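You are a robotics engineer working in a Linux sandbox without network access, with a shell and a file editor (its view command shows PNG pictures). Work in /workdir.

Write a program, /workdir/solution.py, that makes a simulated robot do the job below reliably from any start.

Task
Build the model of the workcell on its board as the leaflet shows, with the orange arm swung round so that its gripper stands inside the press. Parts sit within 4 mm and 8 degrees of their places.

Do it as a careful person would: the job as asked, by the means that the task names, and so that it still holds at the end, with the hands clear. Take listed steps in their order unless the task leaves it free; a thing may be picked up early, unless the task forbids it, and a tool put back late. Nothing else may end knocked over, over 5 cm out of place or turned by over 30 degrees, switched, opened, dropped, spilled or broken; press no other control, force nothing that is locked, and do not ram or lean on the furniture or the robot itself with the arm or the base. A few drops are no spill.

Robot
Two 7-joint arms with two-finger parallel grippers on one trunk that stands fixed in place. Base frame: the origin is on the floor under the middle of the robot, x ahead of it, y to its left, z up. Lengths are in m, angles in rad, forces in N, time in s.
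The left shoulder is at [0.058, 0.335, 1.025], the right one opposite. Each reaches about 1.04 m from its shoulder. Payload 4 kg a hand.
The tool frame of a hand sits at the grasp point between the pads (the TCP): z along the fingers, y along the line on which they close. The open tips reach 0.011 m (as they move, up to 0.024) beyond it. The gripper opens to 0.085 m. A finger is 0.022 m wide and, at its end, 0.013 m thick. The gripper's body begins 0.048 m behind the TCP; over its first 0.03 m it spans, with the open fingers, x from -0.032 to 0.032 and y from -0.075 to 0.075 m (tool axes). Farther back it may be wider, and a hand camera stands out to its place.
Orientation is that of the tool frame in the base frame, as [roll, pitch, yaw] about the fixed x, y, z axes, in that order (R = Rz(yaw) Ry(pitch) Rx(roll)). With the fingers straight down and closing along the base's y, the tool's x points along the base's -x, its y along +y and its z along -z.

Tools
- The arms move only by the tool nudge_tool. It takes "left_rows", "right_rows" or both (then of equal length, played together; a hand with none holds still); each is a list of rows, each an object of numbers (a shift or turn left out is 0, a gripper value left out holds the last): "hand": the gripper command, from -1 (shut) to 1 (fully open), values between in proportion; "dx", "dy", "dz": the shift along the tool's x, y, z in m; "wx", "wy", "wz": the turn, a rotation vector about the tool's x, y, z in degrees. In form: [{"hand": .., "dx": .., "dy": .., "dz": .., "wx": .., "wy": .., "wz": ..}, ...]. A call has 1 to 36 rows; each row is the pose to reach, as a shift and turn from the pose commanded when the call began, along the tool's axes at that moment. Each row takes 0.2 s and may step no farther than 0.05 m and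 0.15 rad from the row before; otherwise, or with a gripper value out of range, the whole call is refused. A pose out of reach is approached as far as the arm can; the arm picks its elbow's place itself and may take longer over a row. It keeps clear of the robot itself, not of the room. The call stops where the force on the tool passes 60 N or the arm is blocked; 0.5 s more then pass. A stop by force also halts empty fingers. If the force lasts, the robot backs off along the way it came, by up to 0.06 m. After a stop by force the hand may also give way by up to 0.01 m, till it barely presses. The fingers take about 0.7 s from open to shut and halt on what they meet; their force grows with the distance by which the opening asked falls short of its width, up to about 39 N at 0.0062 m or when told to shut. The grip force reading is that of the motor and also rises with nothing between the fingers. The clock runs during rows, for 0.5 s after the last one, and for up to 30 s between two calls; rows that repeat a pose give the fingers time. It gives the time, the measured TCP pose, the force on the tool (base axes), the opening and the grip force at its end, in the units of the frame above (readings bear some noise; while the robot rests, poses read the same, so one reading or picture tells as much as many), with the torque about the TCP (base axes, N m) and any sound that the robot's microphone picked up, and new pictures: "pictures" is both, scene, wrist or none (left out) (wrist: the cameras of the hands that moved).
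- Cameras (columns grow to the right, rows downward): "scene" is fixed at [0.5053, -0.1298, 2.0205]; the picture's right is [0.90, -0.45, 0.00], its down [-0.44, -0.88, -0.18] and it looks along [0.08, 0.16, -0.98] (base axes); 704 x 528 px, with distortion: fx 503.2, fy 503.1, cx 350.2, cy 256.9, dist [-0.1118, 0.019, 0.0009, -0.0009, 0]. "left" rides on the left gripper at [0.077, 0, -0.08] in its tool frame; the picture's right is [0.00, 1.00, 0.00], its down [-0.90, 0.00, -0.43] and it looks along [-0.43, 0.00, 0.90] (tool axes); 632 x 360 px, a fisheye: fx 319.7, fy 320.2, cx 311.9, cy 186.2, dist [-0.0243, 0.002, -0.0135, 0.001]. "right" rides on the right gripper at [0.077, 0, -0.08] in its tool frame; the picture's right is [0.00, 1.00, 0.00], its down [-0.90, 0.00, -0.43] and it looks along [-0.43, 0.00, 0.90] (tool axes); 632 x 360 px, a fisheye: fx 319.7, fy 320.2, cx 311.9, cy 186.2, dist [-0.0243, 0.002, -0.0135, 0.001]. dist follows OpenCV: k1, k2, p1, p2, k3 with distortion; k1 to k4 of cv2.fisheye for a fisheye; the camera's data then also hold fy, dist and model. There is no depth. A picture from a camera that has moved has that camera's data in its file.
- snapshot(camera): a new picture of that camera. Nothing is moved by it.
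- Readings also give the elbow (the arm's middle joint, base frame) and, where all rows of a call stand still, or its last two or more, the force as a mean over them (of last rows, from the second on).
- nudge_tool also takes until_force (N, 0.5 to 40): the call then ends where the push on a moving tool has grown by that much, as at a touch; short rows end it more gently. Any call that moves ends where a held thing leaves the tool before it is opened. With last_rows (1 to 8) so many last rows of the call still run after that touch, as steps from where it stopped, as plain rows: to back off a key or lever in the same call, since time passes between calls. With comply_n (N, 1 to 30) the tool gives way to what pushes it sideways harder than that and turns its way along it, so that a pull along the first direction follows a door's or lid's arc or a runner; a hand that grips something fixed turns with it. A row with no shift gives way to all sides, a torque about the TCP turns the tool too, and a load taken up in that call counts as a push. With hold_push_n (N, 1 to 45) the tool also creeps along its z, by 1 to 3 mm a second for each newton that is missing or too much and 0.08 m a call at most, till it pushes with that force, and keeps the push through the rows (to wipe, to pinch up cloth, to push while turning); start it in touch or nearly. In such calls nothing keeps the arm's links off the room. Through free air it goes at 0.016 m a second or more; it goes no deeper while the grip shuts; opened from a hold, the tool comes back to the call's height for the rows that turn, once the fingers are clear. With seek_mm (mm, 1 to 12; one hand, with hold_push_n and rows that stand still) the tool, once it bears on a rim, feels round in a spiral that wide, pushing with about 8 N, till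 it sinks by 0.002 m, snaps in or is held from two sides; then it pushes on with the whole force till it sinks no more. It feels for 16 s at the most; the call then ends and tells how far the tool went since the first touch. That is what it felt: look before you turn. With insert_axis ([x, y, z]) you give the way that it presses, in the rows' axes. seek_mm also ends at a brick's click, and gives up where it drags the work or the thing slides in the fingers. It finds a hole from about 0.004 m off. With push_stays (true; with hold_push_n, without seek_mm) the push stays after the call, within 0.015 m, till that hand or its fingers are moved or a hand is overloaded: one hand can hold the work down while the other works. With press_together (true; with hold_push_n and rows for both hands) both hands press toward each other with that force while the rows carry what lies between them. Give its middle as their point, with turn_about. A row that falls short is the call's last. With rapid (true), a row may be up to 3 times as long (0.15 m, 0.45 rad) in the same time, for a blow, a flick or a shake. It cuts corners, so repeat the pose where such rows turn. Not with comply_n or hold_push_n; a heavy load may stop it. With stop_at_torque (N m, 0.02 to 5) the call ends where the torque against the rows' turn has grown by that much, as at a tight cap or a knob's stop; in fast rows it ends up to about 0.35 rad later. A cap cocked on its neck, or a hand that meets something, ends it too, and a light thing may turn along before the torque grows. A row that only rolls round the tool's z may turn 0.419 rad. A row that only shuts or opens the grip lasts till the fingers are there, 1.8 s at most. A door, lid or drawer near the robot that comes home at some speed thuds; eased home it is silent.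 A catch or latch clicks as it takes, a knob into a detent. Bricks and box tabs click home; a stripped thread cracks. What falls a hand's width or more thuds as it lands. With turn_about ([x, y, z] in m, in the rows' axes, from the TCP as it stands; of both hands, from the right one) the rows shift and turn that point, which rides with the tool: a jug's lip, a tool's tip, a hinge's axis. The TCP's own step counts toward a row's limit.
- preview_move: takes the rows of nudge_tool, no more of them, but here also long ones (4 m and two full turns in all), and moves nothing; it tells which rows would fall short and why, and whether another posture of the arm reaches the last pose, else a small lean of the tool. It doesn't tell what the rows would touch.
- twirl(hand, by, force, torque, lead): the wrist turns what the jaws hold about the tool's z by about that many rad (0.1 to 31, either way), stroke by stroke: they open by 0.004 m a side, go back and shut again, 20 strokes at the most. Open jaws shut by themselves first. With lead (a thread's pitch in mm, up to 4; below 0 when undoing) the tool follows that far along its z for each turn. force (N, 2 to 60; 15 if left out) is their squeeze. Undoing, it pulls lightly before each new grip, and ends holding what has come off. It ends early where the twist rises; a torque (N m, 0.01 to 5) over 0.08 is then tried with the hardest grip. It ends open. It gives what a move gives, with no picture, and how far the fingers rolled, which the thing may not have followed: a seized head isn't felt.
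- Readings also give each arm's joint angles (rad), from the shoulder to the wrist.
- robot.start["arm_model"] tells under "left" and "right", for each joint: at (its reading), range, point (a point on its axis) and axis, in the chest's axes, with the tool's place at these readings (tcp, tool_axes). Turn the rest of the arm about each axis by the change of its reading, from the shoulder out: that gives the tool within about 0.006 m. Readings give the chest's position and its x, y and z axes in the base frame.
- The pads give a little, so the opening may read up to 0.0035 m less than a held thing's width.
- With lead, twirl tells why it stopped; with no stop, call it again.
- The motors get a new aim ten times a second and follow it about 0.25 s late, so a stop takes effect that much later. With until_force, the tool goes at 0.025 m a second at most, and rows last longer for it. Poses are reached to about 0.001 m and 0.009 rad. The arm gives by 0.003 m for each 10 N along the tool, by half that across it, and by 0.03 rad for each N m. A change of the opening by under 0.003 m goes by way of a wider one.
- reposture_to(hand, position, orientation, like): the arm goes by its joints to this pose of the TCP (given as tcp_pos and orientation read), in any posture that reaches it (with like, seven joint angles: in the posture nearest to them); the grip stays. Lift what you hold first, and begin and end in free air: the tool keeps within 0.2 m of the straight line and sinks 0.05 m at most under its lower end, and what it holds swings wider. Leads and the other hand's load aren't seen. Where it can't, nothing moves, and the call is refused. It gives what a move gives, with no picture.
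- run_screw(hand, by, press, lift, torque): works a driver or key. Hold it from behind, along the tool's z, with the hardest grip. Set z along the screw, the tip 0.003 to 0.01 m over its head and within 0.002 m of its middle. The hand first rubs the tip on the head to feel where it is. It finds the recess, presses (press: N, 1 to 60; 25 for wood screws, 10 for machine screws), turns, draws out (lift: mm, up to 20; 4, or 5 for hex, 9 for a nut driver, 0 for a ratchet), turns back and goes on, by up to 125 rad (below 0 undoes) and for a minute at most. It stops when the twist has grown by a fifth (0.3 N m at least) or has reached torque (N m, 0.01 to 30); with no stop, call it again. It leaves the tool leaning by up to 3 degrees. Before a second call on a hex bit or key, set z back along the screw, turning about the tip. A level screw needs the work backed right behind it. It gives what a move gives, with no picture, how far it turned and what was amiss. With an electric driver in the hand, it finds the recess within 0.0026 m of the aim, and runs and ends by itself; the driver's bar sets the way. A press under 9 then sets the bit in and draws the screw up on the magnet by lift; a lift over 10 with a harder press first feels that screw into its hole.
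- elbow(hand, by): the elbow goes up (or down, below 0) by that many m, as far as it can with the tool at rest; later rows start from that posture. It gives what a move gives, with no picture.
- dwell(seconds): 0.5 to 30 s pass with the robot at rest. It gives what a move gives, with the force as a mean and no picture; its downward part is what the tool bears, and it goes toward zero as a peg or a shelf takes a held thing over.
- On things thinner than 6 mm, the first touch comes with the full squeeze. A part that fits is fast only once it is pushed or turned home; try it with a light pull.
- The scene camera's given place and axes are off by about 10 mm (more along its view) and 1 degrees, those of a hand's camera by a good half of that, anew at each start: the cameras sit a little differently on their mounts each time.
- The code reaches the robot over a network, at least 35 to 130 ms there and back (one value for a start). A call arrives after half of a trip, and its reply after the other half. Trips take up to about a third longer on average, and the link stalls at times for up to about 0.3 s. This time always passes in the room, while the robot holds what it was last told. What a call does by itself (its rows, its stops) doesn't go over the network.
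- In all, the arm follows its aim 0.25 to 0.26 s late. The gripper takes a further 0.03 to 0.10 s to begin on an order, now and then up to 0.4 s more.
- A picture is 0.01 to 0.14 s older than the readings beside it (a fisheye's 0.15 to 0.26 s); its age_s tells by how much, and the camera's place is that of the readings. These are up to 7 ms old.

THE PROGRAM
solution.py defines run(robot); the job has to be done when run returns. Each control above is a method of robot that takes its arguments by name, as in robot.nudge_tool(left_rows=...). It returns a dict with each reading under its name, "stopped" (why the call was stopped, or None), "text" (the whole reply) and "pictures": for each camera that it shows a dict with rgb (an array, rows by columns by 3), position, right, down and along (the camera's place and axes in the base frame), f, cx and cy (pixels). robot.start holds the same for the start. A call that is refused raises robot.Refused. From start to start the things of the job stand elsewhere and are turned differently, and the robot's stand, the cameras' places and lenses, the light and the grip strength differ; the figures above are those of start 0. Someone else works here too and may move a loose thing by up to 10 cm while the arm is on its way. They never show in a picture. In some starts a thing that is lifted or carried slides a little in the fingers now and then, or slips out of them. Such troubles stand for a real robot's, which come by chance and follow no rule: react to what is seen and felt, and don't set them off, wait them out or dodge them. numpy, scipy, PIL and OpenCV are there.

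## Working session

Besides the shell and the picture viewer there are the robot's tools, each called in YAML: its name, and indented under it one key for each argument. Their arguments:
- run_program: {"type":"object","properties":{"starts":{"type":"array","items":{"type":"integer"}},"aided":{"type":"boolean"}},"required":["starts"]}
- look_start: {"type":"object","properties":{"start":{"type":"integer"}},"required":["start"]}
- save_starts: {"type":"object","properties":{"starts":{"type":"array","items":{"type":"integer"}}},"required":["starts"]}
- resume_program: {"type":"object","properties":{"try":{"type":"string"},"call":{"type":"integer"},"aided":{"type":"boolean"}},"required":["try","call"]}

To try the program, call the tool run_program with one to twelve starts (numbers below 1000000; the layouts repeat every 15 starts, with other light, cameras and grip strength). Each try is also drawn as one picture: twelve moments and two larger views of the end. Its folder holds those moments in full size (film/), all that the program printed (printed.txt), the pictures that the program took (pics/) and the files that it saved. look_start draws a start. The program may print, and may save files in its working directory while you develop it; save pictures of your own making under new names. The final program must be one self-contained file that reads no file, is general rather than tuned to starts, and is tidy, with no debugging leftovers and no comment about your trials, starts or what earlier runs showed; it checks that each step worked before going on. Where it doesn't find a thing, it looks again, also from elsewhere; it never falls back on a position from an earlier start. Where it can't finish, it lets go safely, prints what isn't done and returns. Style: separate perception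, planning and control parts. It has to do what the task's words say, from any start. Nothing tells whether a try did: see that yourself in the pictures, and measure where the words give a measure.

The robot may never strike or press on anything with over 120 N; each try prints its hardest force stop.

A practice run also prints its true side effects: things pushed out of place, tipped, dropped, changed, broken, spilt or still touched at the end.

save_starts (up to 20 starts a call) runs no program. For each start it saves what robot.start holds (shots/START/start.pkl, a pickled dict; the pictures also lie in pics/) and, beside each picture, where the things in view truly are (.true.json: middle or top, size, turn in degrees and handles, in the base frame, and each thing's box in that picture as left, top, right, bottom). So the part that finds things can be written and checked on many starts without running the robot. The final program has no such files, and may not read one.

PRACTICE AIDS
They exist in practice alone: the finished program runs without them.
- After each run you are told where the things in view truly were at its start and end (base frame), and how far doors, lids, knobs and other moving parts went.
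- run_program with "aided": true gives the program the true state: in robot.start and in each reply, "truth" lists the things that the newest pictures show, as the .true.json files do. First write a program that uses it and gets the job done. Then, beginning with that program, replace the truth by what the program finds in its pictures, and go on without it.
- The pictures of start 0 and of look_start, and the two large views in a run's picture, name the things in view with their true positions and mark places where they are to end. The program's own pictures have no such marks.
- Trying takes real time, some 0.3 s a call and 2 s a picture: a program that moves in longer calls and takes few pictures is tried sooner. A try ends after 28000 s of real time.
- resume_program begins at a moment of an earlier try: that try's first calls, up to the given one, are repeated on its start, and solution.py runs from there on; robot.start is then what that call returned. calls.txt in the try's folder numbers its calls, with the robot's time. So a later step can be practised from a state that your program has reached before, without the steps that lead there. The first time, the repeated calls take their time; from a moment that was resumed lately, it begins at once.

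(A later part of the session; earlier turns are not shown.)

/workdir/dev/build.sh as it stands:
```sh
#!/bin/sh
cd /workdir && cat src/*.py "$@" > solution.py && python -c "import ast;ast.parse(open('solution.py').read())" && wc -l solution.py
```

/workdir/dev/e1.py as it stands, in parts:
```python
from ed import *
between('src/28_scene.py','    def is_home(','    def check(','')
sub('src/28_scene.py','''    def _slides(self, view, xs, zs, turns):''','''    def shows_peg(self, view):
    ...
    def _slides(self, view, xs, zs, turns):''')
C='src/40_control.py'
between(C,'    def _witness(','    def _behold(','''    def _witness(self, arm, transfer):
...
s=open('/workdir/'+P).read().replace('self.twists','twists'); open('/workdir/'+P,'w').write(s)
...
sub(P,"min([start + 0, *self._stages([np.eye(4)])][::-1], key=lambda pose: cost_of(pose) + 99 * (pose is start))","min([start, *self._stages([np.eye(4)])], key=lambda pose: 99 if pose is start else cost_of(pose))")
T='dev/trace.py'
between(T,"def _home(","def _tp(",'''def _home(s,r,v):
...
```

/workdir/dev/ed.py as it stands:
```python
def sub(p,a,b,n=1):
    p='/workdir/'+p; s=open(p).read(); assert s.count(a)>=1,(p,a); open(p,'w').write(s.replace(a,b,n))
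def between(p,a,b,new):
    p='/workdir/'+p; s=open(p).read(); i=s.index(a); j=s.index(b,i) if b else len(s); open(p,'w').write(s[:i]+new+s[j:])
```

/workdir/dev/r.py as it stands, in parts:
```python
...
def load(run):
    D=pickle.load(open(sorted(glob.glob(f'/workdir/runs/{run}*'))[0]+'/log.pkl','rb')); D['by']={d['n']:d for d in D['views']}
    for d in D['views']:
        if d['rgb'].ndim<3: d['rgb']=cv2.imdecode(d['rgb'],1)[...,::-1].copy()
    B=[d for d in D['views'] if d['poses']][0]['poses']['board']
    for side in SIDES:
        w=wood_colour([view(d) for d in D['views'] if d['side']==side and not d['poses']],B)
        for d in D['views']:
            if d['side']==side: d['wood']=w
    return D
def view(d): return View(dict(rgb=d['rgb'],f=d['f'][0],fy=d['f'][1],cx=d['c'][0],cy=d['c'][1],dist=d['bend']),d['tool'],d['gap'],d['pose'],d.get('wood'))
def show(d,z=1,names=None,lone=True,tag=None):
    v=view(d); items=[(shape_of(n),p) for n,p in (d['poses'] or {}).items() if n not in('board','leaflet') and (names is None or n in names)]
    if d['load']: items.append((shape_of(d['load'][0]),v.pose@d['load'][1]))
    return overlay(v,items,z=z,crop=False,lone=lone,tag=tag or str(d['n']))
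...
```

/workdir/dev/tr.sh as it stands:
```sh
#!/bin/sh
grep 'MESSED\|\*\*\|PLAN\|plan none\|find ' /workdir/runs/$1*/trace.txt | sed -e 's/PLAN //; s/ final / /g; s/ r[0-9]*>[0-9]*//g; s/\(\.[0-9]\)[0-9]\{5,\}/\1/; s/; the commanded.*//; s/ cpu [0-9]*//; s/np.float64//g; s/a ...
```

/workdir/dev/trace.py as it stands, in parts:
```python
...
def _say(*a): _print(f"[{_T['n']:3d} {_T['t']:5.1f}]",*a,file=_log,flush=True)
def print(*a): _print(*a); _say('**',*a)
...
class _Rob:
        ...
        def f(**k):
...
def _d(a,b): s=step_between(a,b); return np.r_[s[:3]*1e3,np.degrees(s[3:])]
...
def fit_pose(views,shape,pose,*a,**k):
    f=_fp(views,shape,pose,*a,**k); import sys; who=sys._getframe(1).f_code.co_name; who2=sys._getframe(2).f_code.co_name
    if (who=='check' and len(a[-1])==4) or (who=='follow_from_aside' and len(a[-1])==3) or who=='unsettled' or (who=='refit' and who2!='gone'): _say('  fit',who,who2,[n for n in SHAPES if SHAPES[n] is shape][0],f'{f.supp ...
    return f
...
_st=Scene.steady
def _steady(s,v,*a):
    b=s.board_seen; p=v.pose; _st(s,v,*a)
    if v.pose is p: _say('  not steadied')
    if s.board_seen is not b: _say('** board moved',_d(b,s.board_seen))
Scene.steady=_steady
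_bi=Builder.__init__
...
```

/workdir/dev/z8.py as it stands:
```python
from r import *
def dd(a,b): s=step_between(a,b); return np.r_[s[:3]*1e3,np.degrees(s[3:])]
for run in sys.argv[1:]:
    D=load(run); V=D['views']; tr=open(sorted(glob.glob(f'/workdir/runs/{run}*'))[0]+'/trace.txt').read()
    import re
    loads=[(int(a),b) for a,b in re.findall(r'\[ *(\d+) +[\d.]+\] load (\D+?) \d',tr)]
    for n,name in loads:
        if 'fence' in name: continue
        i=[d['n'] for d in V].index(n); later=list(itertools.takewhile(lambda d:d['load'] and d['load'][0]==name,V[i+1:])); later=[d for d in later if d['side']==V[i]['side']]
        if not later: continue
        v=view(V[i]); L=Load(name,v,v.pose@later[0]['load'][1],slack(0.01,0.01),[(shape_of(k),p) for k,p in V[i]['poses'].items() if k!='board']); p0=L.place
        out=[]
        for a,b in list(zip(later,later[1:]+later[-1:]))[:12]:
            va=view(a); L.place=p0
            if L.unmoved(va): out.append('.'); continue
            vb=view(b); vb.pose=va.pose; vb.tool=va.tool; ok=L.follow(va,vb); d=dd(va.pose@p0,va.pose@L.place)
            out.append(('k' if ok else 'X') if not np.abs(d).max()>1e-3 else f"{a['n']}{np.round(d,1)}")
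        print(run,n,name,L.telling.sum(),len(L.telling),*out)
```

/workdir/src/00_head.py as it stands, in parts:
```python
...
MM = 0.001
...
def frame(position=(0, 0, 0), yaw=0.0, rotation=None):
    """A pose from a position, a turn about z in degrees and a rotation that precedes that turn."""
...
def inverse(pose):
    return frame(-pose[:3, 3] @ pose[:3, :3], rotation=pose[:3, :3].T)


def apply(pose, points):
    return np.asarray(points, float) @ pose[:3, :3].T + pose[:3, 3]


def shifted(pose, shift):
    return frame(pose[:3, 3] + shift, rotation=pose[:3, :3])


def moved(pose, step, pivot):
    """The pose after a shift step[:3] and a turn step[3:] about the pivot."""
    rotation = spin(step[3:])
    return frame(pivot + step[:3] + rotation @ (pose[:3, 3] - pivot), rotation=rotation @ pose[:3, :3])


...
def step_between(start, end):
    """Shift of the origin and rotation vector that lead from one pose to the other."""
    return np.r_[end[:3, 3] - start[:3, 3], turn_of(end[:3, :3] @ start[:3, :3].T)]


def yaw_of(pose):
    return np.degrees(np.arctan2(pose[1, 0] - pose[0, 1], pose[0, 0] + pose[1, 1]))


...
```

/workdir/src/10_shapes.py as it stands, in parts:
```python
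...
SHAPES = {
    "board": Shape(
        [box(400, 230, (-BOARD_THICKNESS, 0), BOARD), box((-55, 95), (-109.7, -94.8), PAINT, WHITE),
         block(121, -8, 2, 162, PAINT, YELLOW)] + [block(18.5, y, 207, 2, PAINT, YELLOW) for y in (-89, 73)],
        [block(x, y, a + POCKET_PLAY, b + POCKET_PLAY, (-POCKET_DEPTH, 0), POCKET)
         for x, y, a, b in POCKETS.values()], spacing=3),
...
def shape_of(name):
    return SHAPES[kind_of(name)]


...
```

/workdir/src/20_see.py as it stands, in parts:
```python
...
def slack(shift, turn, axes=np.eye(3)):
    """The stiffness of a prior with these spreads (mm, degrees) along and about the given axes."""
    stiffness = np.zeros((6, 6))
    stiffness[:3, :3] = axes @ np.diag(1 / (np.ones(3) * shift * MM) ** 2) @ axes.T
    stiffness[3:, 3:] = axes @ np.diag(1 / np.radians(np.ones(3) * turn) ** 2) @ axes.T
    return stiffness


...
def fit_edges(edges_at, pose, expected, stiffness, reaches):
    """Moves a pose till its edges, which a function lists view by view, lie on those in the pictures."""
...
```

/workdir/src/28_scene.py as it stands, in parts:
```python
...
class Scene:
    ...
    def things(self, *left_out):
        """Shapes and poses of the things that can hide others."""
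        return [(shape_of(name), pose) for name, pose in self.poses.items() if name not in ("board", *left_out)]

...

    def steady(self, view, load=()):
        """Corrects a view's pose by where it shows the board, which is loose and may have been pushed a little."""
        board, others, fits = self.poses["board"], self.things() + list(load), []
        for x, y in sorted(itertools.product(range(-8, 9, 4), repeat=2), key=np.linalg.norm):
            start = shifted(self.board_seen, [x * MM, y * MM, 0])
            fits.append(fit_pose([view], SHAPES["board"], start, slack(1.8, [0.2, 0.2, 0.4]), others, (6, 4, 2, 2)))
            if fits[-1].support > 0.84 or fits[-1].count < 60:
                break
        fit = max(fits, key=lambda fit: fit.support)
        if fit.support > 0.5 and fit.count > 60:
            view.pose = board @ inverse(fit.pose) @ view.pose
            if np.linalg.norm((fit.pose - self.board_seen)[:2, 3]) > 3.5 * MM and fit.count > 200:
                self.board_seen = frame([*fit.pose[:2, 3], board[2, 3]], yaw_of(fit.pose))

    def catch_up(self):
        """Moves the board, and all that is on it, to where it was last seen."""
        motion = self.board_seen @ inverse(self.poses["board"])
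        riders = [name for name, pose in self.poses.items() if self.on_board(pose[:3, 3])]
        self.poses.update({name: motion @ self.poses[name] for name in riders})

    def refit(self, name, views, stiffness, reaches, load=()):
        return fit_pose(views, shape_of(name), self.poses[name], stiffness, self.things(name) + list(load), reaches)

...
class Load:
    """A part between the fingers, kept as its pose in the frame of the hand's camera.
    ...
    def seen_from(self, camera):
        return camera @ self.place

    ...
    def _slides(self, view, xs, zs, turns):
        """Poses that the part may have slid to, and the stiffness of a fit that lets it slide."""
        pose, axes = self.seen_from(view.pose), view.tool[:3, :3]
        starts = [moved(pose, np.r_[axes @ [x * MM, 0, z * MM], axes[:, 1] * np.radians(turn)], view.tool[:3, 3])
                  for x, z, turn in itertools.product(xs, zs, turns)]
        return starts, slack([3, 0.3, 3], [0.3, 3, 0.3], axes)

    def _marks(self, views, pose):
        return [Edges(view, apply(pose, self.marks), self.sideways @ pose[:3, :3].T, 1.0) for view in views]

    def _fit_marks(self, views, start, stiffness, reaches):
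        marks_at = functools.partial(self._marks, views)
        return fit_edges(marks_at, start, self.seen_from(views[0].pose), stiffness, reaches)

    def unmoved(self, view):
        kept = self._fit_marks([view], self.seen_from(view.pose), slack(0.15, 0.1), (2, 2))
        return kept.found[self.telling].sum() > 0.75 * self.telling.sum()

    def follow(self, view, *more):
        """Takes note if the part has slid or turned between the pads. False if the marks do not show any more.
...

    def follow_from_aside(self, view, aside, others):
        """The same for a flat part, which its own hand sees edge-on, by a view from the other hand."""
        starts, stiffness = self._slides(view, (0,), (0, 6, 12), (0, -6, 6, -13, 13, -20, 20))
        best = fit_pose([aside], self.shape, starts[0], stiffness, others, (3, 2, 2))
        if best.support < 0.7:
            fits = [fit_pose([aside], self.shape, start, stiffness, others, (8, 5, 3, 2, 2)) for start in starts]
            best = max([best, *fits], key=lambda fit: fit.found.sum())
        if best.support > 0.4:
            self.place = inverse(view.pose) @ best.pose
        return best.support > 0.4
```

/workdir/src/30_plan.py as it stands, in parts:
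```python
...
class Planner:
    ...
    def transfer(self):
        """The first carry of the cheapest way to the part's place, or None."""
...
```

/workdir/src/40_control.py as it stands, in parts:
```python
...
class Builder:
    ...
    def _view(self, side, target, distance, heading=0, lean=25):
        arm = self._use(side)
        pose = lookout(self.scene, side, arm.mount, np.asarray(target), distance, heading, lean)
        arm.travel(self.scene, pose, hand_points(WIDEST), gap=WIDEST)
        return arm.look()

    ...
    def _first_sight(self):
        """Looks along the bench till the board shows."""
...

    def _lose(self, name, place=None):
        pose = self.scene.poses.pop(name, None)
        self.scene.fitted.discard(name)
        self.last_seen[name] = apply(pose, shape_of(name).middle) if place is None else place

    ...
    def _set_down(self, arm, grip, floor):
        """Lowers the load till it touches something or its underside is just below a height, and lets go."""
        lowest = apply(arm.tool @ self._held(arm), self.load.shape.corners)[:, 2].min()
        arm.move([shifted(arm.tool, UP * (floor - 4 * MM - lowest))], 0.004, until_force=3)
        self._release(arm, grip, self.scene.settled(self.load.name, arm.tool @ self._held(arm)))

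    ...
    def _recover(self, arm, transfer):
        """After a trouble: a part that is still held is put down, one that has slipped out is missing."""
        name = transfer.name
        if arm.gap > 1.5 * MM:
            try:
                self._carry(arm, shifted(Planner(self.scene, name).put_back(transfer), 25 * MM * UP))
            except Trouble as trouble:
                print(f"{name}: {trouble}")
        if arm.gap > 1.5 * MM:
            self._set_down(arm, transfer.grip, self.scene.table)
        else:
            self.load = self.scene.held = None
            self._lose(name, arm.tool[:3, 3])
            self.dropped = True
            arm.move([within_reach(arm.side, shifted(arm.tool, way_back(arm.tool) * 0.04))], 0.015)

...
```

```bash
cd /workdir/dev; cat > z9.py <<'E'
from r import *
import re
def dd(a,b): s=step_between(a,b); return np.r_[s[:3]*1e3,np.degrees(s[3:])]
for run in sys.argv[1:]:
    D=load(run); V=D['views']; tr=open(sorted(glob.glob(f'/workdir/runs/{run}*'))[0]+'/trace.txt').read()
    loads=[(int(a),b) for a,b in re.findall(r'\[ *(\d+) +[\d.]+\] load (\D+?) \d',tr)]
    for n,name in loads:
        if 'fence' in name: continue
        i=[d['n'] for d in V].index(n); later=list(itertools.takewhile(lambda d:d['load'] and d['load'][0]==name,V[i+1:])); later=[d for d in later if d['side']==V[i]['side']]
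        if len(later)<2: continue
        v=view(V[i]); L=Load(name,v,v.pose@later[0]['load'][1],slack(0.01,0.01),[(shape_of(k),p) for k,p in V[i]['poses'].items() if k!='board']); p0=L.place
        out=[]
        for dz,turn in ((2.5,0),(6,0),(3,5),(8,-12)):
            va,vb=view(later[0]),view(later[1]); vb.pose=va.pose
            true=va.pose@p0; L.place=inverse(va.pose)@moved(true,np.r_[0,0,dz*MM,va.tool[:3,1]*np.radians(turn)],va.tool[:3,3])
            ok=L.unmoved(va) or L.follow(va,vb); d=dd(true,va.pose@L.place); out.append(f"{'' if ok else 'X'}({np.linalg.norm(d[:2]):.1f},{d[2]:.1f},{np.linalg.norm(d[3:]):.1f})")
        print(run,n,name,L.telling.sum(),*out)
E
python z9.py 026_start57 026_start61 026_start62 > /tmp/a & python z9.py 022_start50 018_start2 018_start19; wait; cat /tmp/a
```

```text
022_start50 68 conveyor 96 (0.0,0.0,0.1) (0.0,0.0,0.1) (0.0,0.0,0.1) (0.0,0.0,0.1)
022_start50 111 press 140 (0.0,2.5,0.0) (0.3,0.0,0.2) (0.2,0.0,0.1) (0.4,-0.1,0.2)
022_start50 153 vat 55 (0.9,1.0,0.1) (0.9,1.0,0.1) (0.9,1.0,0.2) (0.8,1.1,0.1)
022_start50 172 vat 99 (0.1,0.0,0.1) (0.1,0.1,0.1) (0.1,0.0,0.0) (0.1,0.1,0.1)
018_start2 50 press 29 (0.2,0.3,0.3) (1.1,2.2,1.7) (2.4,-2.3,2.7) (9.3,11.9,11.2)
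018_start2 72 pedestal 26 (0.1,0.3,0.1) (0.4,0.8,0.0) (2.5,-0.3,4.8) (4.2,5.6,13.7)
018_start2 96 arm 37 (0.9,2.4,1.8) (0.8,3.0,2.0) (0.6,2.2,1.4) (13.3,10.0,13.4)
018_start2 119 forearm 58 (0.2,0.1,0.2) (0.2,0.2,0.3) (0.2,0.2,0.3) (0.1,0.1,0.1)
018_start2 144 gripper 150 (0.0,2.5,0.0) (0.0,-0.2,0.2) (0.0,-0.4,0.2) (0.0,0.1,0.4)
018_start19 50 press 23 (0.0,2.5,0.0) (0.2,0.1,0.1) (0.2,-0.2,0.3) (14.7,11.2,11.9)
018_start19 72 pedestal 10 (0.1,-0.1,0.0) (0.0,0.1,0.1) (0.3,0.0,0.7) (3.6,6.3,13.1)
018_start19 96 arm 39 (0.2,4.1,1.8) (0.2,5.5,2.1) (10.2,2.2,6.7) (11.4,10.4,11.9)
018_start19 129 forearm 18 (0.1,0.1,0.2) (1.2,1.1,0.4) (1.9,1.5,1.4) (0.5,2.1,11.0)
018_start19 155 gripper 111 (0.0,2.5,0.0) (0.0,0.2,0.4) (0.0,-0.1,0.0) (0.0,0.7,1.0)
026_start57 50 press 112 (0.1,-0.0,0.1) (0.1,0.0,0.1) (0.1,-0.0,0.1) (0.1,0.1,0.0)
026_start57 72 crown 93 (0.2,-0.1,0.2) (0.2,-0.1,0.2) (0.1,-0.1,0.1) (0.2,0.0,0.3)
026_start57 124 cabinet 30 (0.0,2.5,0.0) (0.3,0.8,1.2) (0.1,-0.1,1.0) (11.8,10.0,18.3)
026_start61 50 press 118 (0.0,0.1,0.0) (0.1,0.2,0.0) (0.1,0.1,0.1) (0.0,0.2,0.1)
026_start61 80 crown 126 (0.1,-0.0,0.2) (0.1,-0.0,0.2) (0.1,-0.0,0.2) (0.1,-0.0,0.3)
026_start61 133 cabinet 48 (0.1,0.1,0.2) (0.1,0.2,0.2) (3.2,2.1,1.6) (0.7,5.9,13.6)
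026_start62 50 press 150 (0.0,2.5,0.0) (0.0,0.1,0.1) (0.0,0.1,0.0) (0.1,0.1,0.1)
026_start62 72 crown 118 (0.0,2.5,0.0) (0.1,-0.1,0.2) (0.1,-0.1,0.2) (0.1,-0.1,0.1)
026_start62 124 cabinet 37 (0.1,0.1,0.2) (0.2,0.1,0.2) (0.2,0.1,0.2) (0.1,0.1,0.1)
```

```bash
cd /workdir/dev; cat > z10.py <<'E'
from r import *
import re
def dd(a,b): s=step_between(a,b); return np.r_[s[:3]*1e3,np.degrees(s[3:])]
def variants(s,view,other):
    views=[view,other]; other.pose=view.pose; P=s.seen_from(view.pose); m=functools.partial(s._marks,views)
    if s.unmoved(view): return [P]*5
    kept=fit_edges(m,P,P,slack(0.15,0.1),(2,2))
    starts,st=s._slides(view,(0,-5,5),(0,4,8,12),(0,-4,4,-8,8,-13,13,-19,19))
    fits=[fit_edges(m,a,a,st,(8,5,3,2,2)) for a in starts]
    best=lambda fits,k,t=0:max(fits,key=lambda f:f.found.sum()/2-k*np.linalg.norm((f.pose-P)[:3,3])-t*np.linalg.norm(step_between(P,f.pose)[3:]))
    old=best(fits,100)
    def decide(f,gate):
        (b,),(a,)=s._marks([view],kept.pose),s._marks([view],f.pose); sh=np.abs(((a.pixels-b.pixels)*b.across).sum(1))
        return f.pose if (f.found.sum()-kept.found.sum())/2>0.2*s.telling.sum()+3 and (not gate or (sh>2.5).mean()>0.1) else P
    r1=fit_edges(m,old.pose,P,st/9,(2,2,2))
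    b2=best(fits,150,10)
    return [decide(old,0),decide(old,1),decide(r1,1),decide(b2,1),decide(fit_edges(m,b2.pose,P,st/9,(2,2,2)),1)]
E=collections.defaultdict(list)
for run in sys.argv[1:]:
    D=load(run); V=D['views']; tr=open(sorted(glob.glob(f'/workdir/runs/{run}*'))[0]+'/trace.txt').read()
    loads=[(int(a),b) for a,b in re.findall(r'\[ *(\d+) +[\d.]+\] load (\D+?) \d',tr)]
    for n,name in loads:
        if 'fence' in name or (run,n) in (('026_start56',321),('026_start56',429)): continue
        i=[d['n'] for d in V].index(n); later=list(itertools.takewhile(lambda d:d['load'] and d['load'][0]==name,V[i+1:])); later=[d for d in later if d['side']==V[i]['side']]
        if len(later)<2: continue
        v=view(V[i]); L=Load(name,v,v.pose@later[0]['load'][1],slack(0.01,0.01),[(shape_of(k),p) for k,p in V[i]['poses'].items() if k!='board']); p0=L.place
        if L.telling.sum()>70: continue
        for k,(dz,turn) in [(j,(0,0)) for j in range(min(len(later)-1,10))]+[(0,x) for x in ((6,0),(3,5),(8,-12),(4,10))]:
            va,vb=view(later[k]),view(later[k+1]); true=va.pose@p0
            L.place=inverse(va.pose)@moved(true,np.r_[0,0,dz*MM,va.tool[:3,1]*np.radians(turn)],va.tool[:3,3])
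            E[dz,turn].append([np.linalg.norm(apply(P,L.shape.corners)-apply(true,L.shape.corners),axis=1).max()*1e3 for P in variants(L,va,vb)])
pickle.dump(dict(E),open(f'/tmp/E{len(sys.argv)}.pkl','wb'))
E
python z10.py 026_start56 026_start57 026_start61 026_start62 026_start60 026_start63 & python z10.py 022_start50 018_start2 018_start19 018_start33 018_start35; wait; python - <<'E'
import pickle,numpy as np
np.set_printoptions(precision=2,suppress=True)
A,B=[pickle.load(open(f'/tmp/E{n}.pkl','rb')) for n in (7,6)]
for k in A: R=np.array(A[k]+B[k]); print(k,len(R),'mean',R.mean(0),'n>4',(R>4).sum(0),'n>8',(R>8).sum(0))
E
```

```text
(0, 0) 45 mean [0.25 0.03 0.   0.03 0.  ] n>4 [1 0 0 0 0] n>8 [0 0 0 0 0]
(6, 0) 25 mean [2.13 2.13 1.8  1.56 1.38] n>4 [4 4 4 3 2] n>8 [2 2 1 1 0]
(3, 5) 25 mean [2.92 3.11 2.63 3.21 2.88] n>4 [7 7 6 8 7] n>8 [4 5 3 5 4]
(8, -12) 25 mean [3.44 3.44 3.67 3.35 3.76] n>4 [5 5 6 4 6] n>8 [4 4 5 4 5]
(4, 10) 25 mean [3.34 3.34 3.34 3.8  3.66] n>4 [6 6 6 7 7] n>8 [4 4 3 5 4]
```

```bash
cd /workdir/dev; PYTHONPATH=. python - <<'E'
from ed import *
between('src/28_scene.py','    def _fit_marks(','    def follow_from_aside(','''    def _kept(self, views):
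        """The fit of the marks if the part has not moved."""
        pose = self.seen_from(views[0].pose)
        return fit_edges(functools.partial(self._marks, views), pose, pose, slack(0.15, 0.1), (2, 2))

    def unmoved(self, view):
        return self._kept([view]).found[self.telling].sum() > 0.75 * self.telling.sum()

    def follow(self, view, *more):
        """Takes note if the part has slid or turned between the pads. False if the marks do not show any more.

        More views, before other backgrounds, keep edges behind the part from passing for its own.
        Another light moves the marks on rounded edges by a pixel or two, which is no slide."""
        views = [view, *more]
        for other in more:
            other.pose = view.pose
        kept, marks_at = self._kept(views), functools.partial(self._marks, views)
        starts, stiffness = self._slides(view, (0, -5, 5), (0, 4, 8, 12), (0, -4, 4, -8, 8, -13, 13, -19, 19))
        slid = max((fit_edges(marks_at, start, start, stiffness, (8, 5, 3, 2, 2)) for start in starts),
                   key=lambda fit: fit.found.sum() / len(views) - 100 * np.linalg.norm((fit.pose - kept.pose)[:3, 3]))
        slid = fit_edges(marks_at, slid.pose, kept.pose, stiffness / 9, (2, 2, 2))
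        before, after = marks_at(kept.pose)[0], marks_at(slid.pose)[0]
        shifts = np.abs(((after.pixels - before.pixels) * before.across).sum(1))
        gain = (slid.found.sum() - kept.found.sum()) / len(views)
        if gain > 0.2 * self.telling.sum() + 3 and (shifts > 2.5).mean() > 0.1:
            self.place = inverse(view.pose) @ slid.pose
        return max(kept.support, slid.support) > 0.4

''')
between('src/28_scene.py','    def steady(','    def catch_up(','''    def steady(self, view, load=()):
        """Corrects a view's pose by where it shows the board, which is loose and may have been pushed a little.

        False if the board does not show."""
        others, fits = self.things() + list(load), []
        for x, y in sorted(itertools.product(range(-8, 9, 4), repeat=2), key=np.linalg.norm):
            start = shifted(self.board_seen, [x * MM, y * MM, 0])
            fits.append(fit_pose([view], SHAPES["board"], start, slack(1.8, [0.2, 0.2, 0.4]), others, (6, 4, 2, 2)))
            if fits[-1].support > 0.84 or fits[-1].count < 60:
                break
        fit = max(fits, key=lambda fit: fit.support)
        if fit.support <= 0.5 or fit.count <= 60:
            return False
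        view.pose = self.poses["board"] @ inverse(fit.pose) @ view.pose
        if np.linalg.norm((fit.pose - self.board_seen)[:2, 3]) > 3.5 * MM and fit.count > 200:
            self.note_board(fit.pose)
        return True

    def note_board(self, pose):
        self.board_seen = frame([*pose[:2, 3], self.board_seen[2, 3]], yaw_of(pose))

''')
sub('src/40_control.py','''            self._set_down(arm, transfer.grip, self.scene.table)
        else:''','''            self._set_down(arm, transfer.grip, self.scene.table)
            self._lose(name)
            self._check_board(arm.side)
        else:''')
sub('src/40_control.py','''        """After a trouble: a part that is still held is put down, one that has slipped out is missing."""''',
'''        """After a trouble: a part that is still held is put down. It has to be found anew, like one that slipped."""''')
sub('src/40_control.py','''    def _lose(self''','''    def _check_board(self, side):
        """Finds the board anew if it does not show where it was."""
        if not self.scene.steady(self._view(side, self.scene.poses["board"][:3, 3], 0.35)):
            self.scene.note_board(self._first_sight()[2].pose)

    def _lose(self''')
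sub('dev/trace.py','''p=v.pose; _st(s,v,*a)
    if v.pose is p: _say('  not steadied')
    if s.board_seen is not b: _say('** board moved',_d(b,s.board_seen))
''','''p=v.pose; r=_st(s,v,*a)
    if v.pose is p: _say('  not steadied')
    if s.board_seen is not b: _say('** board moved',_d(b,s.board_seen))
    return r
''')
E
python z8.py 026_start56 | cut -c1-150; cd ..; dev/build.sh dev/trace.py
```

```text
026_start56 50 press 165 251 . .
026_start56 113 crown 65 189 . . .
026_start56 168 cabinet 103 113 .
026_start56 188 cabinet 26 36 . k k . k . k k . k k .
026_start56 321 cabinet 18 39 . k . k k . 344[-1.4 -0.1 -1.6 -0.4  2.4 -0.2] 347[-1.3  0.  -1.4 -0.2  2.4 -0.1] 350[-1.2 -0.  -1.5 -0.3  2.3 -0.1] 353
026_start56 429 cabinet 27 30 k k k 443[ 0.2  0.4 -2.6 -0.1  9.1  0.5] k . k k k 461[ 16.    0.1  -0.1  -0.6 -19.1   0.5] 464[-8.5  0.   2.8  0.2 13.2
026_start56 633 cabinet 60 77 . .
2269 solution.py
```

run_program:
  starts: [64,65,66,67,68,69,70]
  aided: true

```text
start 64: the program ran to its end; ended at 677 s after 357 calls; force stops 0; side effects: none; picture: runs/027_start64/film.png
truly, at the start (base frame, m): model press middle [0.695, 0.365, 0.8], turned -102.0 degrees; model press crown middle [0.705, 0.452, 0.75], turned -100.0 degrees; model cabinet middle [0.609, 0.404, 0.76], turned -87.0 degrees; model vat middle [0.705, 0.539, 0.789], turned -100.0 degrees; model conveyor middle [0.776, -0.33, 0.767], turned -70.0 degrees; model fence middle [0.844, 0.449, 0.79], turned -120.0 degrees; model fence middle [0.837, -0.172, 0.79], turned -88.0 degrees; model pedestal middle [0.558, -0.147, 0.761], turned -97.0 degrees; orange model arm middle [0.583, -0.224, 0.777], turned -76.0 degrees; orange model forearm middle [0.687,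 -0.171, 0.748], turned -82.0 degrees; model gripper middle [0.751, -0.207, 0.746], turned -93.0 degrees; layout board middle [0.685, 0.11, 0.747], turned -90.0 degrees
truly, at the end (base frame, m): model press middle [0.64, 0.237, 0.806], turned -90.0 degrees; model press crown middle [0.641, 0.238, 0.868], turned -90.0 degrees; model cabinet middle [0.641, 0.237, 0.891], turned -90.0 degrees; model vat middle [0.747, 0.238, 0.795], turned -91.0 degrees; model conveyor middle [0.685, -0.048, 0.773], turned -90.0 degrees; model fence middle [0.78, 0.145, 0.796], turned -90.0 degrees; model fence middle [0.78, 0.039, 0.796], turned -90.0 degrees; model pedestal middle [0.64, 0.075, 0.767], turned -90.0 degrees; orange model arm middle [0.64, 0.078, 0.806], turned -90.0 degrees; orange model forearm middle [0.64, 0.13, 0.832], turned -90.0 degrees; model gripper middle [0.641, 0.218, 0.828], turned -90.0 degrees
The model is built.
cpu 222 MB 448

start 65: the program ran to its end; ended at 1804 s after 808 calls; force stops 0; side effects: none; picture: runs/027_start65/film.png
truly, at the start (base frame, m): model press middle [0.736, 0.357, 0.8], turned -97.0 degrees; model press crown middle [0.618, 0.523, 0.75], turned -72.0 degrees; model cabinet middle [0.609, 0.382, 0.76], turned -97.0 degrees; model vat middle [0.751, 0.459, 0.789], turned -86.0 degrees; model conveyor middle [0.654, -0.339, 0.767], turned -64.0 degrees; model fence middle [0.844, 0.285, 0.79], turned -117.0 degrees; model fence middle [0.835, -0.152, 0.79], turned -115.0 degrees; model pedestal middle [0.573, -0.146, 0.761], turned -82.0 degrees; orange model arm middle [0.603, -0.221, 0.777], turned -114.0 degrees; orange model forearm middle [0.678, -0.188, 0.748], turned -114.0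 degrees; model gripper middle [0.754, -0.202, 0.746], turned -82.0 degrees
truly, at the end (base frame, m): model press middle [0.641, 0.238, 0.806], turned -90.0 degrees; model press crown middle [0.641, 0.238, 0.868], turned -90.0 degrees; model cabinet middle [0.641, 0.238, 0.891], turned -90.0 degrees; model vat middle [0.748, 0.238, 0.795], turned -90.0 degrees; model conveyor middle [0.686, -0.049, 0.773], turned -90.0 degrees; model fence middle [0.78, 0.144, 0.796], turned -90.0 degrees; model fence middle [0.78, 0.039, 0.796], turned -90.0 degrees; model pedestal middle [0.64, 0.074, 0.767], turned -89.0 degrees; orange model arm middle [0.64, 0.078, 0.806], turned -90.0 degrees; orange model forearm middle [0.641, 0.13, 0.832], turned -90.0 degrees; model gripper middle [0.641, 0.218, 0.828], turned -90.0 degrees
left fence: it does not show in its place
left fence: it is not in the hand as it was
arm: stopped in row 3 (right hand): the held thing left the tool; the commanded pose is now the measured one
right fence: it is out of place
arm: not where it was: gripper
The model is built.
cpu 2645 MB 453

start 66: the program ran to its end; ended at 743 s after 382 calls; force stops 0; side effects: none; picture: runs/027_start66/film.png
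truly, at the start (base frame, m): model press middle [0.743, 0.404, 0.8], turned -59.0 degrees; model press crown middle [0.608, 0.524, 0.75], turned -56.0 degrees; model cabinet middle [0.594, 0.363, 0.76], turned -89.0 degrees; model vat middle [0.725, 0.508, 0.789], turned -67.0 degrees; model conveyor middle [0.73, -0.337, 0.767], turned -69.0 degrees; model fence middle [0.859, 0.396, 0.79], turned -59.0 degrees; model fence middle [0.913, -0.094, 0.79], turned -105.0 degrees; model pedestal middle [0.597, -0.158, 0.761], turned -54.0 degrees; orange model arm middle [0.577, -0.256, 0.777], turned -108.0 degrees; orange model forearm middle [0.682, -0.208, 0.748], turned -64.0 degrees; model gripper middle [0.767, -0.179, 0.746], turned -70.0 degrees; layout board middle [0.685, 0.11, 0.747], turned -90.0 degrees
truly, at the end (base frame, m): model press middle [0.64, 0.238, 0.806], turned -90.0 degrees; model press crown middle [0.641, 0.238, 0.868], turned -90.0 degrees; model cabinet middle [0.641, 0.239, 0.891], turned -90.0 degrees; model vat middle [0.747, 0.237, 0.795], turned -90.0 degrees; model conveyor middle [0.684, -0.049, 0.773], turned -90.0 degrees; model fence middle [0.78, 0.145, 0.796], turned -90.0 degrees; model fence middle [0.779, 0.039, 0.796], turned -90.0 degrees; model pedestal middle [0.64, 0.074, 0.767], turned -90.0 degrees; orange model arm middle [0.64, 0.078, 0.806], turned -90.0 degrees; orange model forearm middle [0.639, 0.13, 0.832], turned -90.0 degrees; model gripper middle [0.639, 0.218, 0.828], turned -90.0 degrees
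conveyor SLID [ 0.94  0.11 -0.01  0.13 -1.72  0.01]
press: not where it was: press
The model is built.
cpu 437 MB 462

start 67: the program ran to its end; ended at 961 s after 490 calls; force stops 0; side effects: none; picture: runs/027_start67/film.png
truly, at the start (base frame, m): model press middle [0.745, 0.378, 0.8], turned -121.0 degrees; model press crown middle [0.587, 0.517, 0.75], turned -82.0 degrees; model cabinet middle [0.6, 0.349, 0.76], turned -63.0 degrees; model vat middle [0.732, 0.477, 0.789], turned -103.0 degrees; model conveyor middle [0.659, -0.307, 0.767], turned -86.0 degrees; model fence middle [0.835, 0.415, 0.79], turned -61.0 degrees; model fence middle [0.849, -0.126, 0.79], turned -113.0 degrees; model pedestal middle [0.583, -0.165, 0.761], turned -101.0 degrees; orange model arm middle [0.609, -0.24, 0.777], turned -85.0 degrees; orange model forearm middle [0.673, -0.184, 0.748], turned -92.0 degrees; model gripper middle [0.738, -0.177, 0.746], turned -102.0 degrees; layout board middle [0.685, 0.11, 0.747], turned -90.0 degrees
truly, at the end (base frame, m): model press middle [0.641, 0.237, 0.806], turned -90.0 degrees; model press crown middle [0.641, 0.237, 0.868], turned -90.0 degrees; model cabinet middle [0.641, 0.237, 0.891], turned -90.0 degrees; model vat middle [0.748, 0.238, 0.795], turned -90.0 degrees; model conveyor middle [0.685, -0.048, 0.773], turned -90.0 degrees; model fence middle [0.78, 0.145, 0.796], turned -90.0 degrees; model fence middle [0.78, 0.039, 0.796], turned -90.0 degrees; model pedestal middle [0.64, 0.075, 0.767], turned -90.0 degrees; orange model arm middle [0.64, 0.078, 0.806], turned -90.0 degrees; orange model forearm middle [0.64, 0.13, 0.832], turned -90.0 degrees; model gripper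 middle [0.64, 0.218, 0.828], turned -90.0 degrees
conveyor SLID [  0.33   0.18 -15.17   0.18  -2.61  -0.03]
press SLID [ 0.44 -0.03 -2.28  0.15 -0.35  0.58]
right fence: stopped in row 1 (right hand): the held thing left the tool; the commanded pose is now the measured one
crown: stopped in row 6 (left hand): the held thing left the tool; the commanded pose is now the measured one
crown: it does not show where it was
The model is built.
cpu 557 MB 446

start 68: the program ran to its end; ended at 1046 s after 527 calls; force stops 0; side effects: none; picture: runs/027_start68/film.png
truly, at the start (base frame, m): model press middle [0.748, 0.384, 0.8], turned -57.0 degrees; model press crown middle [0.587, 0.464, 0.75], turned -92.0 degrees; model cabinet middle [0.576, 0.377, 0.76], turned -81.0 degrees; model vat middle [0.738, 0.531, 0.789], turned -98.0 degrees; model conveyor middle [0.644, -0.344, 0.767], turned -107.0 degrees; model fence middle [0.834, 0.269, 0.79], turned -102.0 degrees; model fence middle [0.83, -0.2, 0.79], turned -66.0 degrees; model pedestal middle [0.603, -0.157, 0.761], turned -99.0 degrees; orange model arm middle [0.619, -0.25, 0.777], turned -96.0 degrees; orange model forearm middle [0.695, -0.174, 0.748], turned -84.0 degrees; model gripper middle [0.749, -0.171, 0.746], turned -88.0 degrees; layout board middle [0.685, 0.11, 0.747], turned -90.0 degrees
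truly, at the end (base frame, m): model press middle [0.641, 0.238, 0.806], turned -90.0 degrees; model press crown middle [0.641, 0.238, 0.868], turned -90.0 degrees; model cabinet middle [0.641, 0.237, 0.891], turned -90.0 degrees; model vat middle [0.747, 0.237, 0.795], turned -90.0 degrees; model conveyor middle [0.685, -0.048, 0.773], turned -90.0 degrees; model fence middle [0.78, 0.145, 0.796], turned -90.0 degrees; model fence middle [0.78, 0.04, 0.796], turned -90.0 degrees; model pedestal middle [0.64, 0.075, 0.767], turned -90.0 degrees; orange model arm middle [0.64, 0.078, 0.806], turned -90.0 degrees; orange model forearm middle [0.64, 0.131, 0.832], turned -90.0 degrees; model gripper middle [0.639, 0.219, 0.828], turned -90.0 degrees
conveyor SLID [ 0.03  0.06 -3.38  0.06  0.12  0.22]
conveyor SLID [ 1.45 -0.   -0.01  0.02 -2.68 -0.04]
left fence: stopped in row 1 (left hand): the held thing left the tool; the commanded pose is now the measured one
pedestal SLID [-0.04  0.38 -4.2   1.38 -0.01  0.13]
forearm: not where it was: forearm
The model is built.
cpu 702 MB 454

start 69: the program ran to its end; ended at 657 s after 347 calls; force stops 0; side effects: none; picture: runs/027_start69/film.png
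truly, at the start (base frame, m): model press middle [0.769, 0.399, 0.8], turned -75.0 degrees; model press crown middle [0.623, 0.487, 0.75], turned -86.0 degrees; model cabinet middle [0.624, 0.416, 0.76], turned -80.0 degrees; model vat middle [0.715, 0.528, 0.789], turned -93.0 degrees; model conveyor middle [0.644, -0.332, 0.767], turned -116.0 degrees; model fence middle [0.883, 0.276, 0.79], turned -93.0 degrees; model fence middle [0.969, -0.145, 0.79], turned -117.0 degrees; model pedestal middle [0.602, -0.154, 0.761], turned -85.0 degrees; orange model arm middle [0.565, -0.233, 0.777], turned -75.0 degrees; orange model forearm middle [0.677, -0.175, 0.748], turned -88.0 degrees; model gripper middle [0.754, -0.208, 0.746], turned -91.0 degrees; layout board middle [0.685, 0.11, 0.747], turned -90.0 degrees
truly, at the end (base frame, m): model press middle [0.641, 0.238, 0.806], turned -90.0 degrees; model press crown middle [0.641, 0.238, 0.868], turned -90.0 degrees; model cabinet middle [0.641, 0.238, 0.891], turned -90.0 degrees; model vat middle [0.748, 0.238, 0.795], turned -90.0 degrees; model conveyor middle [0.685, -0.048, 0.773], turned -90.0 degrees; model fence middle [0.78, 0.145, 0.796], turned -90.0 degrees; model fence middle [0.78, 0.04, 0.796], turned -90.0 degrees; model pedestal middle [0.64, 0.075, 0.767], turned -90.0 degrees; orange model arm middle [0.64, 0.078, 0.806], turned -90.0 degrees; orange model forearm middle [0.641, 0.131, 0.832], turned -90.0 degrees; model gripper middle [0.641, 0.219, 0.828], turned -91.0 degrees
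The model is built.
cpu 239 MB 454

start 70: the program ran to its end; ended at 748 s after 441 calls; force stops 0; side effects: none; picture: runs/027_start70/film.png
truly, at the start (base frame, m): model press middle [0.692, 0.372, 0.8], turned -85.0 degrees; model press crown middle [0.603, 0.513, 0.75], turned -86.0 degrees; model cabinet middle [0.729, 0.441, 0.76], turned -73.0 degrees; model vat middle [0.718, 0.529, 0.789], turned -116.0 degrees; model conveyor middle [0.684, -0.354, 0.767], turned -92.0 degrees; model fence middle [0.864, 0.32, 0.79], turned -88.0 degrees; model fence middle [0.844, -0.212, 0.79], turned -54.0 degrees; model pedestal middle [0.558, -0.13, 0.761], turned -80.0 degrees; orange model arm middle [0.607, -0.279, 0.777], turned -58.0 degrees; orange model forearm middle [0.675, -0.172, 0.748], turned -61.0 degrees; model gripper middle [0.764, -0.236, 0.746], turned -73.0 degrees
truly, at the end (base frame, m): model press middle [0.641, 0.238, 0.806], turned -90.0 degrees; model press crown middle [0.641, 0.237, 0.868], turned -90.0 degrees; model cabinet middle [0.642, 0.238, 0.891], turned -90.0 degrees; model vat middle [0.748, 0.237, 0.795], turned -90.0 degrees; model conveyor middle [0.685, -0.048, 0.773], turned -90.0 degrees; model fence middle [0.781, 0.145, 0.796], turned -90.0 degrees; model fence middle [0.78, 0.04, 0.796], turned -90.0 degrees; model pedestal middle [0.64, 0.075, 0.767], turned -90.0 degrees; orange model arm middle [0.64, 0.078, 0.806], turned -90.0 degrees; orange model forearm middle [0.641, 0.13, 0.832], turned -90.0 degrees; model gripper middle [0.64, 0.218, 0.828], turned -90.0 degrees
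The model is built.
cpu 260 MB 459
```

```bash
cd /workdir; grep 'MESSED\|\*\*\|PLAN\|plan none\|find ' runs/027_start65/trace.txt | sed -e 's/PLAN //; s/ final / /g; s/ r[0-9]*>[0-9]*//g; s/\(\.[0-9]\)[0-9]\{5,\}/\1/; s/; the commanded.*//; s/np.float64//g; s/array//g; s/  */ /g' | cut -c1-175 | sed -n '4,60p'; awk '/PLAN left fence/{c++} c==1' runs/027_start65/trace.txt | grep -v "unsettled\|not steadied" | sed 's/  */ /g' | cut -c1-190 | head -24
```

```text
[113 217.5] right fence right c3.5 w4 s[15. 0. 88.] tw0 lean50>50 h65>90 True
[144 283.6] left fence left c4.5 w4 s[-15. 0. 88.] tw60 lean30>30 h-56>-90 True
[218 400.1] ** left fence: it does not show in its place
[245 468.1] find left fence True 2 cpu 200 [791.71 60.84 753.92] [-0. 0. 1.] -86.1 ERR [ 8.71 -41.16 -4.28] tilt 0.0/20
[254 488.1] find left fence True 5 cpu 314 [783.58 75.99 766.03] [0.01 0.3 0.95] -85.8 ERR [ 1. -10.9 5.49] tilt 17.7/20
[254 488.1] left fence left c6.3 w4 s[-15. 0. 88.] tw0 lean48>30 h-85>-90 True
[292 583.7] ** left fence: it is not in the hand as it was
[316 630.2] find left fence True 2 cpu 345 [715.84 105.16 753.92] [ 0. -0. 1.] -89.8 ERR [-1.16 -0.84 -0.28] tilt 0.0/0
[325 649.7] find left fence True 5 cpu 460 [716.96 105.78 753.92] [ 0. -0. 1.] -89.6 ERR [-0.04 -0.22 -0.28] tilt 0.0/0
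[325 649.7] left fence left c2.0 w4 s[15. 0. 88.] tw0 lean40>40 h-90>-90 True
[358 725.6] pedestal left c0.1 w44 s[ 0. 0. 16.5] tw0 lean5>5 h-82>-90 True
[387 776.8] arm right c0.3 w18 s[-11. 0. 50.] tw0 lean10>10 h67>90 True
[400 801.9] ** arm: stopped in row 3 (right hand): the held thing left the tool
[406 809.3] find arm True 2 cpu 494 [ 637.2 -146.66 760.25] [ 0.2 0.98 -0.08] 158.3 ERR [ 0.1 0.34 -0.36] tilt 94.6/94
[415 830.2] find arm True 5 cpu 644 [ 637.37 -146.58 759.44] [ 0.21 0.97 -0.07] 152.8 ERR [ 0.51 0.38 -0.68] tilt 94.2/94
[428 881.0] ** right fence: it is out of place
[459 933.8] find right fence True 10 cpu 1018 [771.55 19.83 764.75] [ 0.97 0.06 -0.23] -86.9 ERR [-0.1 0.83 -0.79] tilt 103.4/102
[472 984.6] find right fence True 7 cpu 1152 [771.68 19.83 765.58] [ 0.97 0.06 -0.23] -87.2 ERR [0.06 0.75 0.1 ] tilt 103.3/102
[472 984.6] plan none
[472 984.6] drag right fence ((3.9), 'right', ([821.38, 19.44, 783.74]), 22, ([ -60., -360., 0.]), 37)
[487 1046.1] find right fence False 2 cpu 1195
[493 1062.3] find right fence False 4 cpu 1405
[525 1135.0] find right fence True 14 cpu 1836 [774.67 -27.34 765.83] [ 0.97 -0.03 -0.25] -92.2 ERR [ 0.89 0.05 -0.5 ] tilt 104.3/103
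[535 1178.9] find right fence True 7 cpu 1984 [774.65 -27.25 765.94] [ 0.97 -0.03 -0.24] -91.3 ERR [ 0.91 0.34 -0.25] tilt 104.2/103
[535 1178.9] plan none
[535 1178.9] drag right fence ((3.1), 'right', ([823.35, -28.94, 781.9 ]), 22, ([ -60., -300., 0.]), 31)
[548 1231.9] find right fence True 2 cpu 2052 [ 818.6 -318.17 743.11] [-0.99 -0.02 0.1 ] -88.9 ERR [14.06 -0.11 -1.89] tilt 84.2/98
[557 1253.6] find right fence True 5 cpu 2190 [ 707. -320.74 756.66] [ 0.99 0.02 -0.15] -88.6 ERR [ 1.21 -0.7 -0.91] tilt 98.7/98
[557 1253.6] right fence right c16.5 w16 s[ 0. -7. 8.] tw0 lean-9>-39 h-89>-48 False => left c0 w4 s[30. 0. 88.] tw0.0 lean55>45 h-16>-90 True
[604 1361.1] arm right c15.8 w38 s[ 0. 0. 15.] tw0 lean15>42 h79>93 False => left c0 w18 s[-11. 0. 50.] tw0.0 lean53>-0 h3>90 True
[610 1400.3] ** arm: not where it was: gripper
[617 1408.8] find gripper True 2 cpu 2265 [677.43 -95.64 766.47] [-0.02 1. 0.07] -174.4 ERR [ 20.3 239.61 18.49] tilt 85.9/0
[626 1431.0] find gripper False 5 cpu 2440
[633 1468.8] find gripper True 4 cpu 2450 [ 692.02 -361.62 739.92] [0. 0. 1.] -89.4 ERR [0.7 0.5 0.17] tilt 0.0/0
[642 1491.0] find gripper True 7 cpu 2585 [ 691.2 -362.82 739.92] [0. 0. 1.] -89.6 ERR [ 0.01 -0.7 0.17] tilt 0.0/0
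[642 1491.0] arm right c15.7 w38 s[ 0. 0. 15.] tw0 lean-17>32 h78>93 False => left c0 w18 s[-11. 0. 50.] tw0.0 lean53>-0 h3>90 True
[691 1606.6] forearm right c0.6 w19 s[0. 0. 9.] tw0 lean5>5 h66>90 True
[714 1645.4] gripper right c1.7 w18 s[0. 0. 8.] tw0 lean25>23 h90>90 True
[750 1706.1] crown left c0.2 w54 s[ 0. 0. 11.] tw0 lean-0>-0 h18>-0 True
[772 1743.7] cabinet left c0.3 w24 s[ 0. 0. 26.] tw0 lean-0>-0 h-7>-0 True
[808 1803.8] ** The model is built.
[144 283.6] PLAN left fence left c4.5 w4 s[-15. 0. 88.] tw60 lean30>30 h-56>-90 r714>727 final True
[149 299.6] fit refit _take fence 0.86/243 [-1.01 0.53 0.08 -0.14 -0.22 -0.38]
[150 303.2] call {'until_force': 7} [847.2 304.7 839.7] F [-0.5, 0.3, 0.0] M [0.02, 0.01, -0.01] gap 0.0851 
[153 305.9] load left fence 0.69 gap 5.0 [ 0.37 0.19 -0.05 0.14 -0.21 0.09] in tool [-33.96 -0.66 96.15]
[161 319.1] fit follow_from_aside _measure fence 0.55/582 [ 0.04 0.06 1.05 0.05 -0.04 -0.07]
[161 319.1] measure [-0.59 -2.53 23.77 -0.13 -0.3 -0.09] ERR [ 0.46 16.46 0.49] tilt 0.3/0
[166 327.7] fit follow_from_aside _measure fence 0.40/587 [0.03 0.37 1.79 0.58 0.06 0.01]
[166 327.7] measure [ 1.33 -10.65 18.03 -5.87 -0.48 -0.04] ERR [ 0.23 12.33 -0.51] tilt 5.9/6
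[171 337.6] fit follow_from_aside _measure fence 0.36/615 [0.03 0.16 2.12 0.18 0.02 0. ]
[171 337.6] measure [ 1.41 -9.95 15.37 -7.62 -0.28 0.19] ERR [ 0.47 12.54 -1.35] tilt 7.6/8
[176 347.8] fit follow_from_aside _measure fence 0.30/621 [ 0.03 -0.18 0.83 -0.28 -0.05 -0.03]
[176 347.8] measure [ -0.02 -23.18 17.1 -10.37 -0.44 0.17] ERR [0.9 1.67 0. ] tilt 10.4/8
[177 354.4] call {} [776.2 166.1 853.2] F [0.0, 0.5, 2.4] M [-0.12, -0.04, 0.02] gap 0.005 left hand out of reach, approached as far as the arm can: row 6 (row 6: joint 4 at its end (1 is at
[181 356.7] fit follow_from_aside _measure fence 0.72/560 [ 0.07 -1.68 1.68 0.16 -0.07 0.14]
[181 356.7] measure [ -4.42 -21.74 15.21 -7.79 -0.18 -0.03] ERR [ 0.74 -0.11 0.48] tilt 7.8/8
[181 356.7] seated tool [780.79 174.93 842.55]
[182 361.3] call {'until_force': 4} [777. 171.8 852.8] F [1.0, 0.2, 1.7] M [0.01, -0.03, 0.01] gap 0.005 left hand out of reach, approached as far as the arm can: row 13 (row 13: joint 4 at 
[183 362.6] call {'until_force': 4} [776. 172.5 852.1] F [0.5, 0.2, 1.3] M [0.06, 0.02, 0.02] gap 0.005 stopped in row 4 (left hand): touch
[184 364.4] call {'hold_push_n': 5} [776.1 172.3 852.1] F [0.4, 1.2, 6.0] M [0.1, 0.03, -0.02] gap 0.005 
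[189 367.8] fit follow_from_aside _measure fence 0.75/562 [ 0.04 -2.41 1.61 -1.59 -0.13 0.1 ]
[189 367.8] measure [ -2.46 -11.08 15.47 -4.87 -1.15 0.23] ERR [-0.15 0.02 1.01] tilt 5.0/5
[190 370.2] call {} [774.3 174.5 854.6] F [0.0, -0.3, -0.5] M [0.06, -0.03, -0.02] gap 0.005 left hand out of reach, approached as far as the arm can: row 4 (row 4: joint 4 at its end (1 is 
[194 372.5] fit follow_from_aside _measure fence 0.75/561 [ 0.08 0.16 0.27 -0.07 -0.09 0.01]
[194 372.5] measure [-3.81 -7.93 15.65 -3.51 -1.18 0.29] ERR [ 0.46 -0. 0.27] tilt 3.7/4
```

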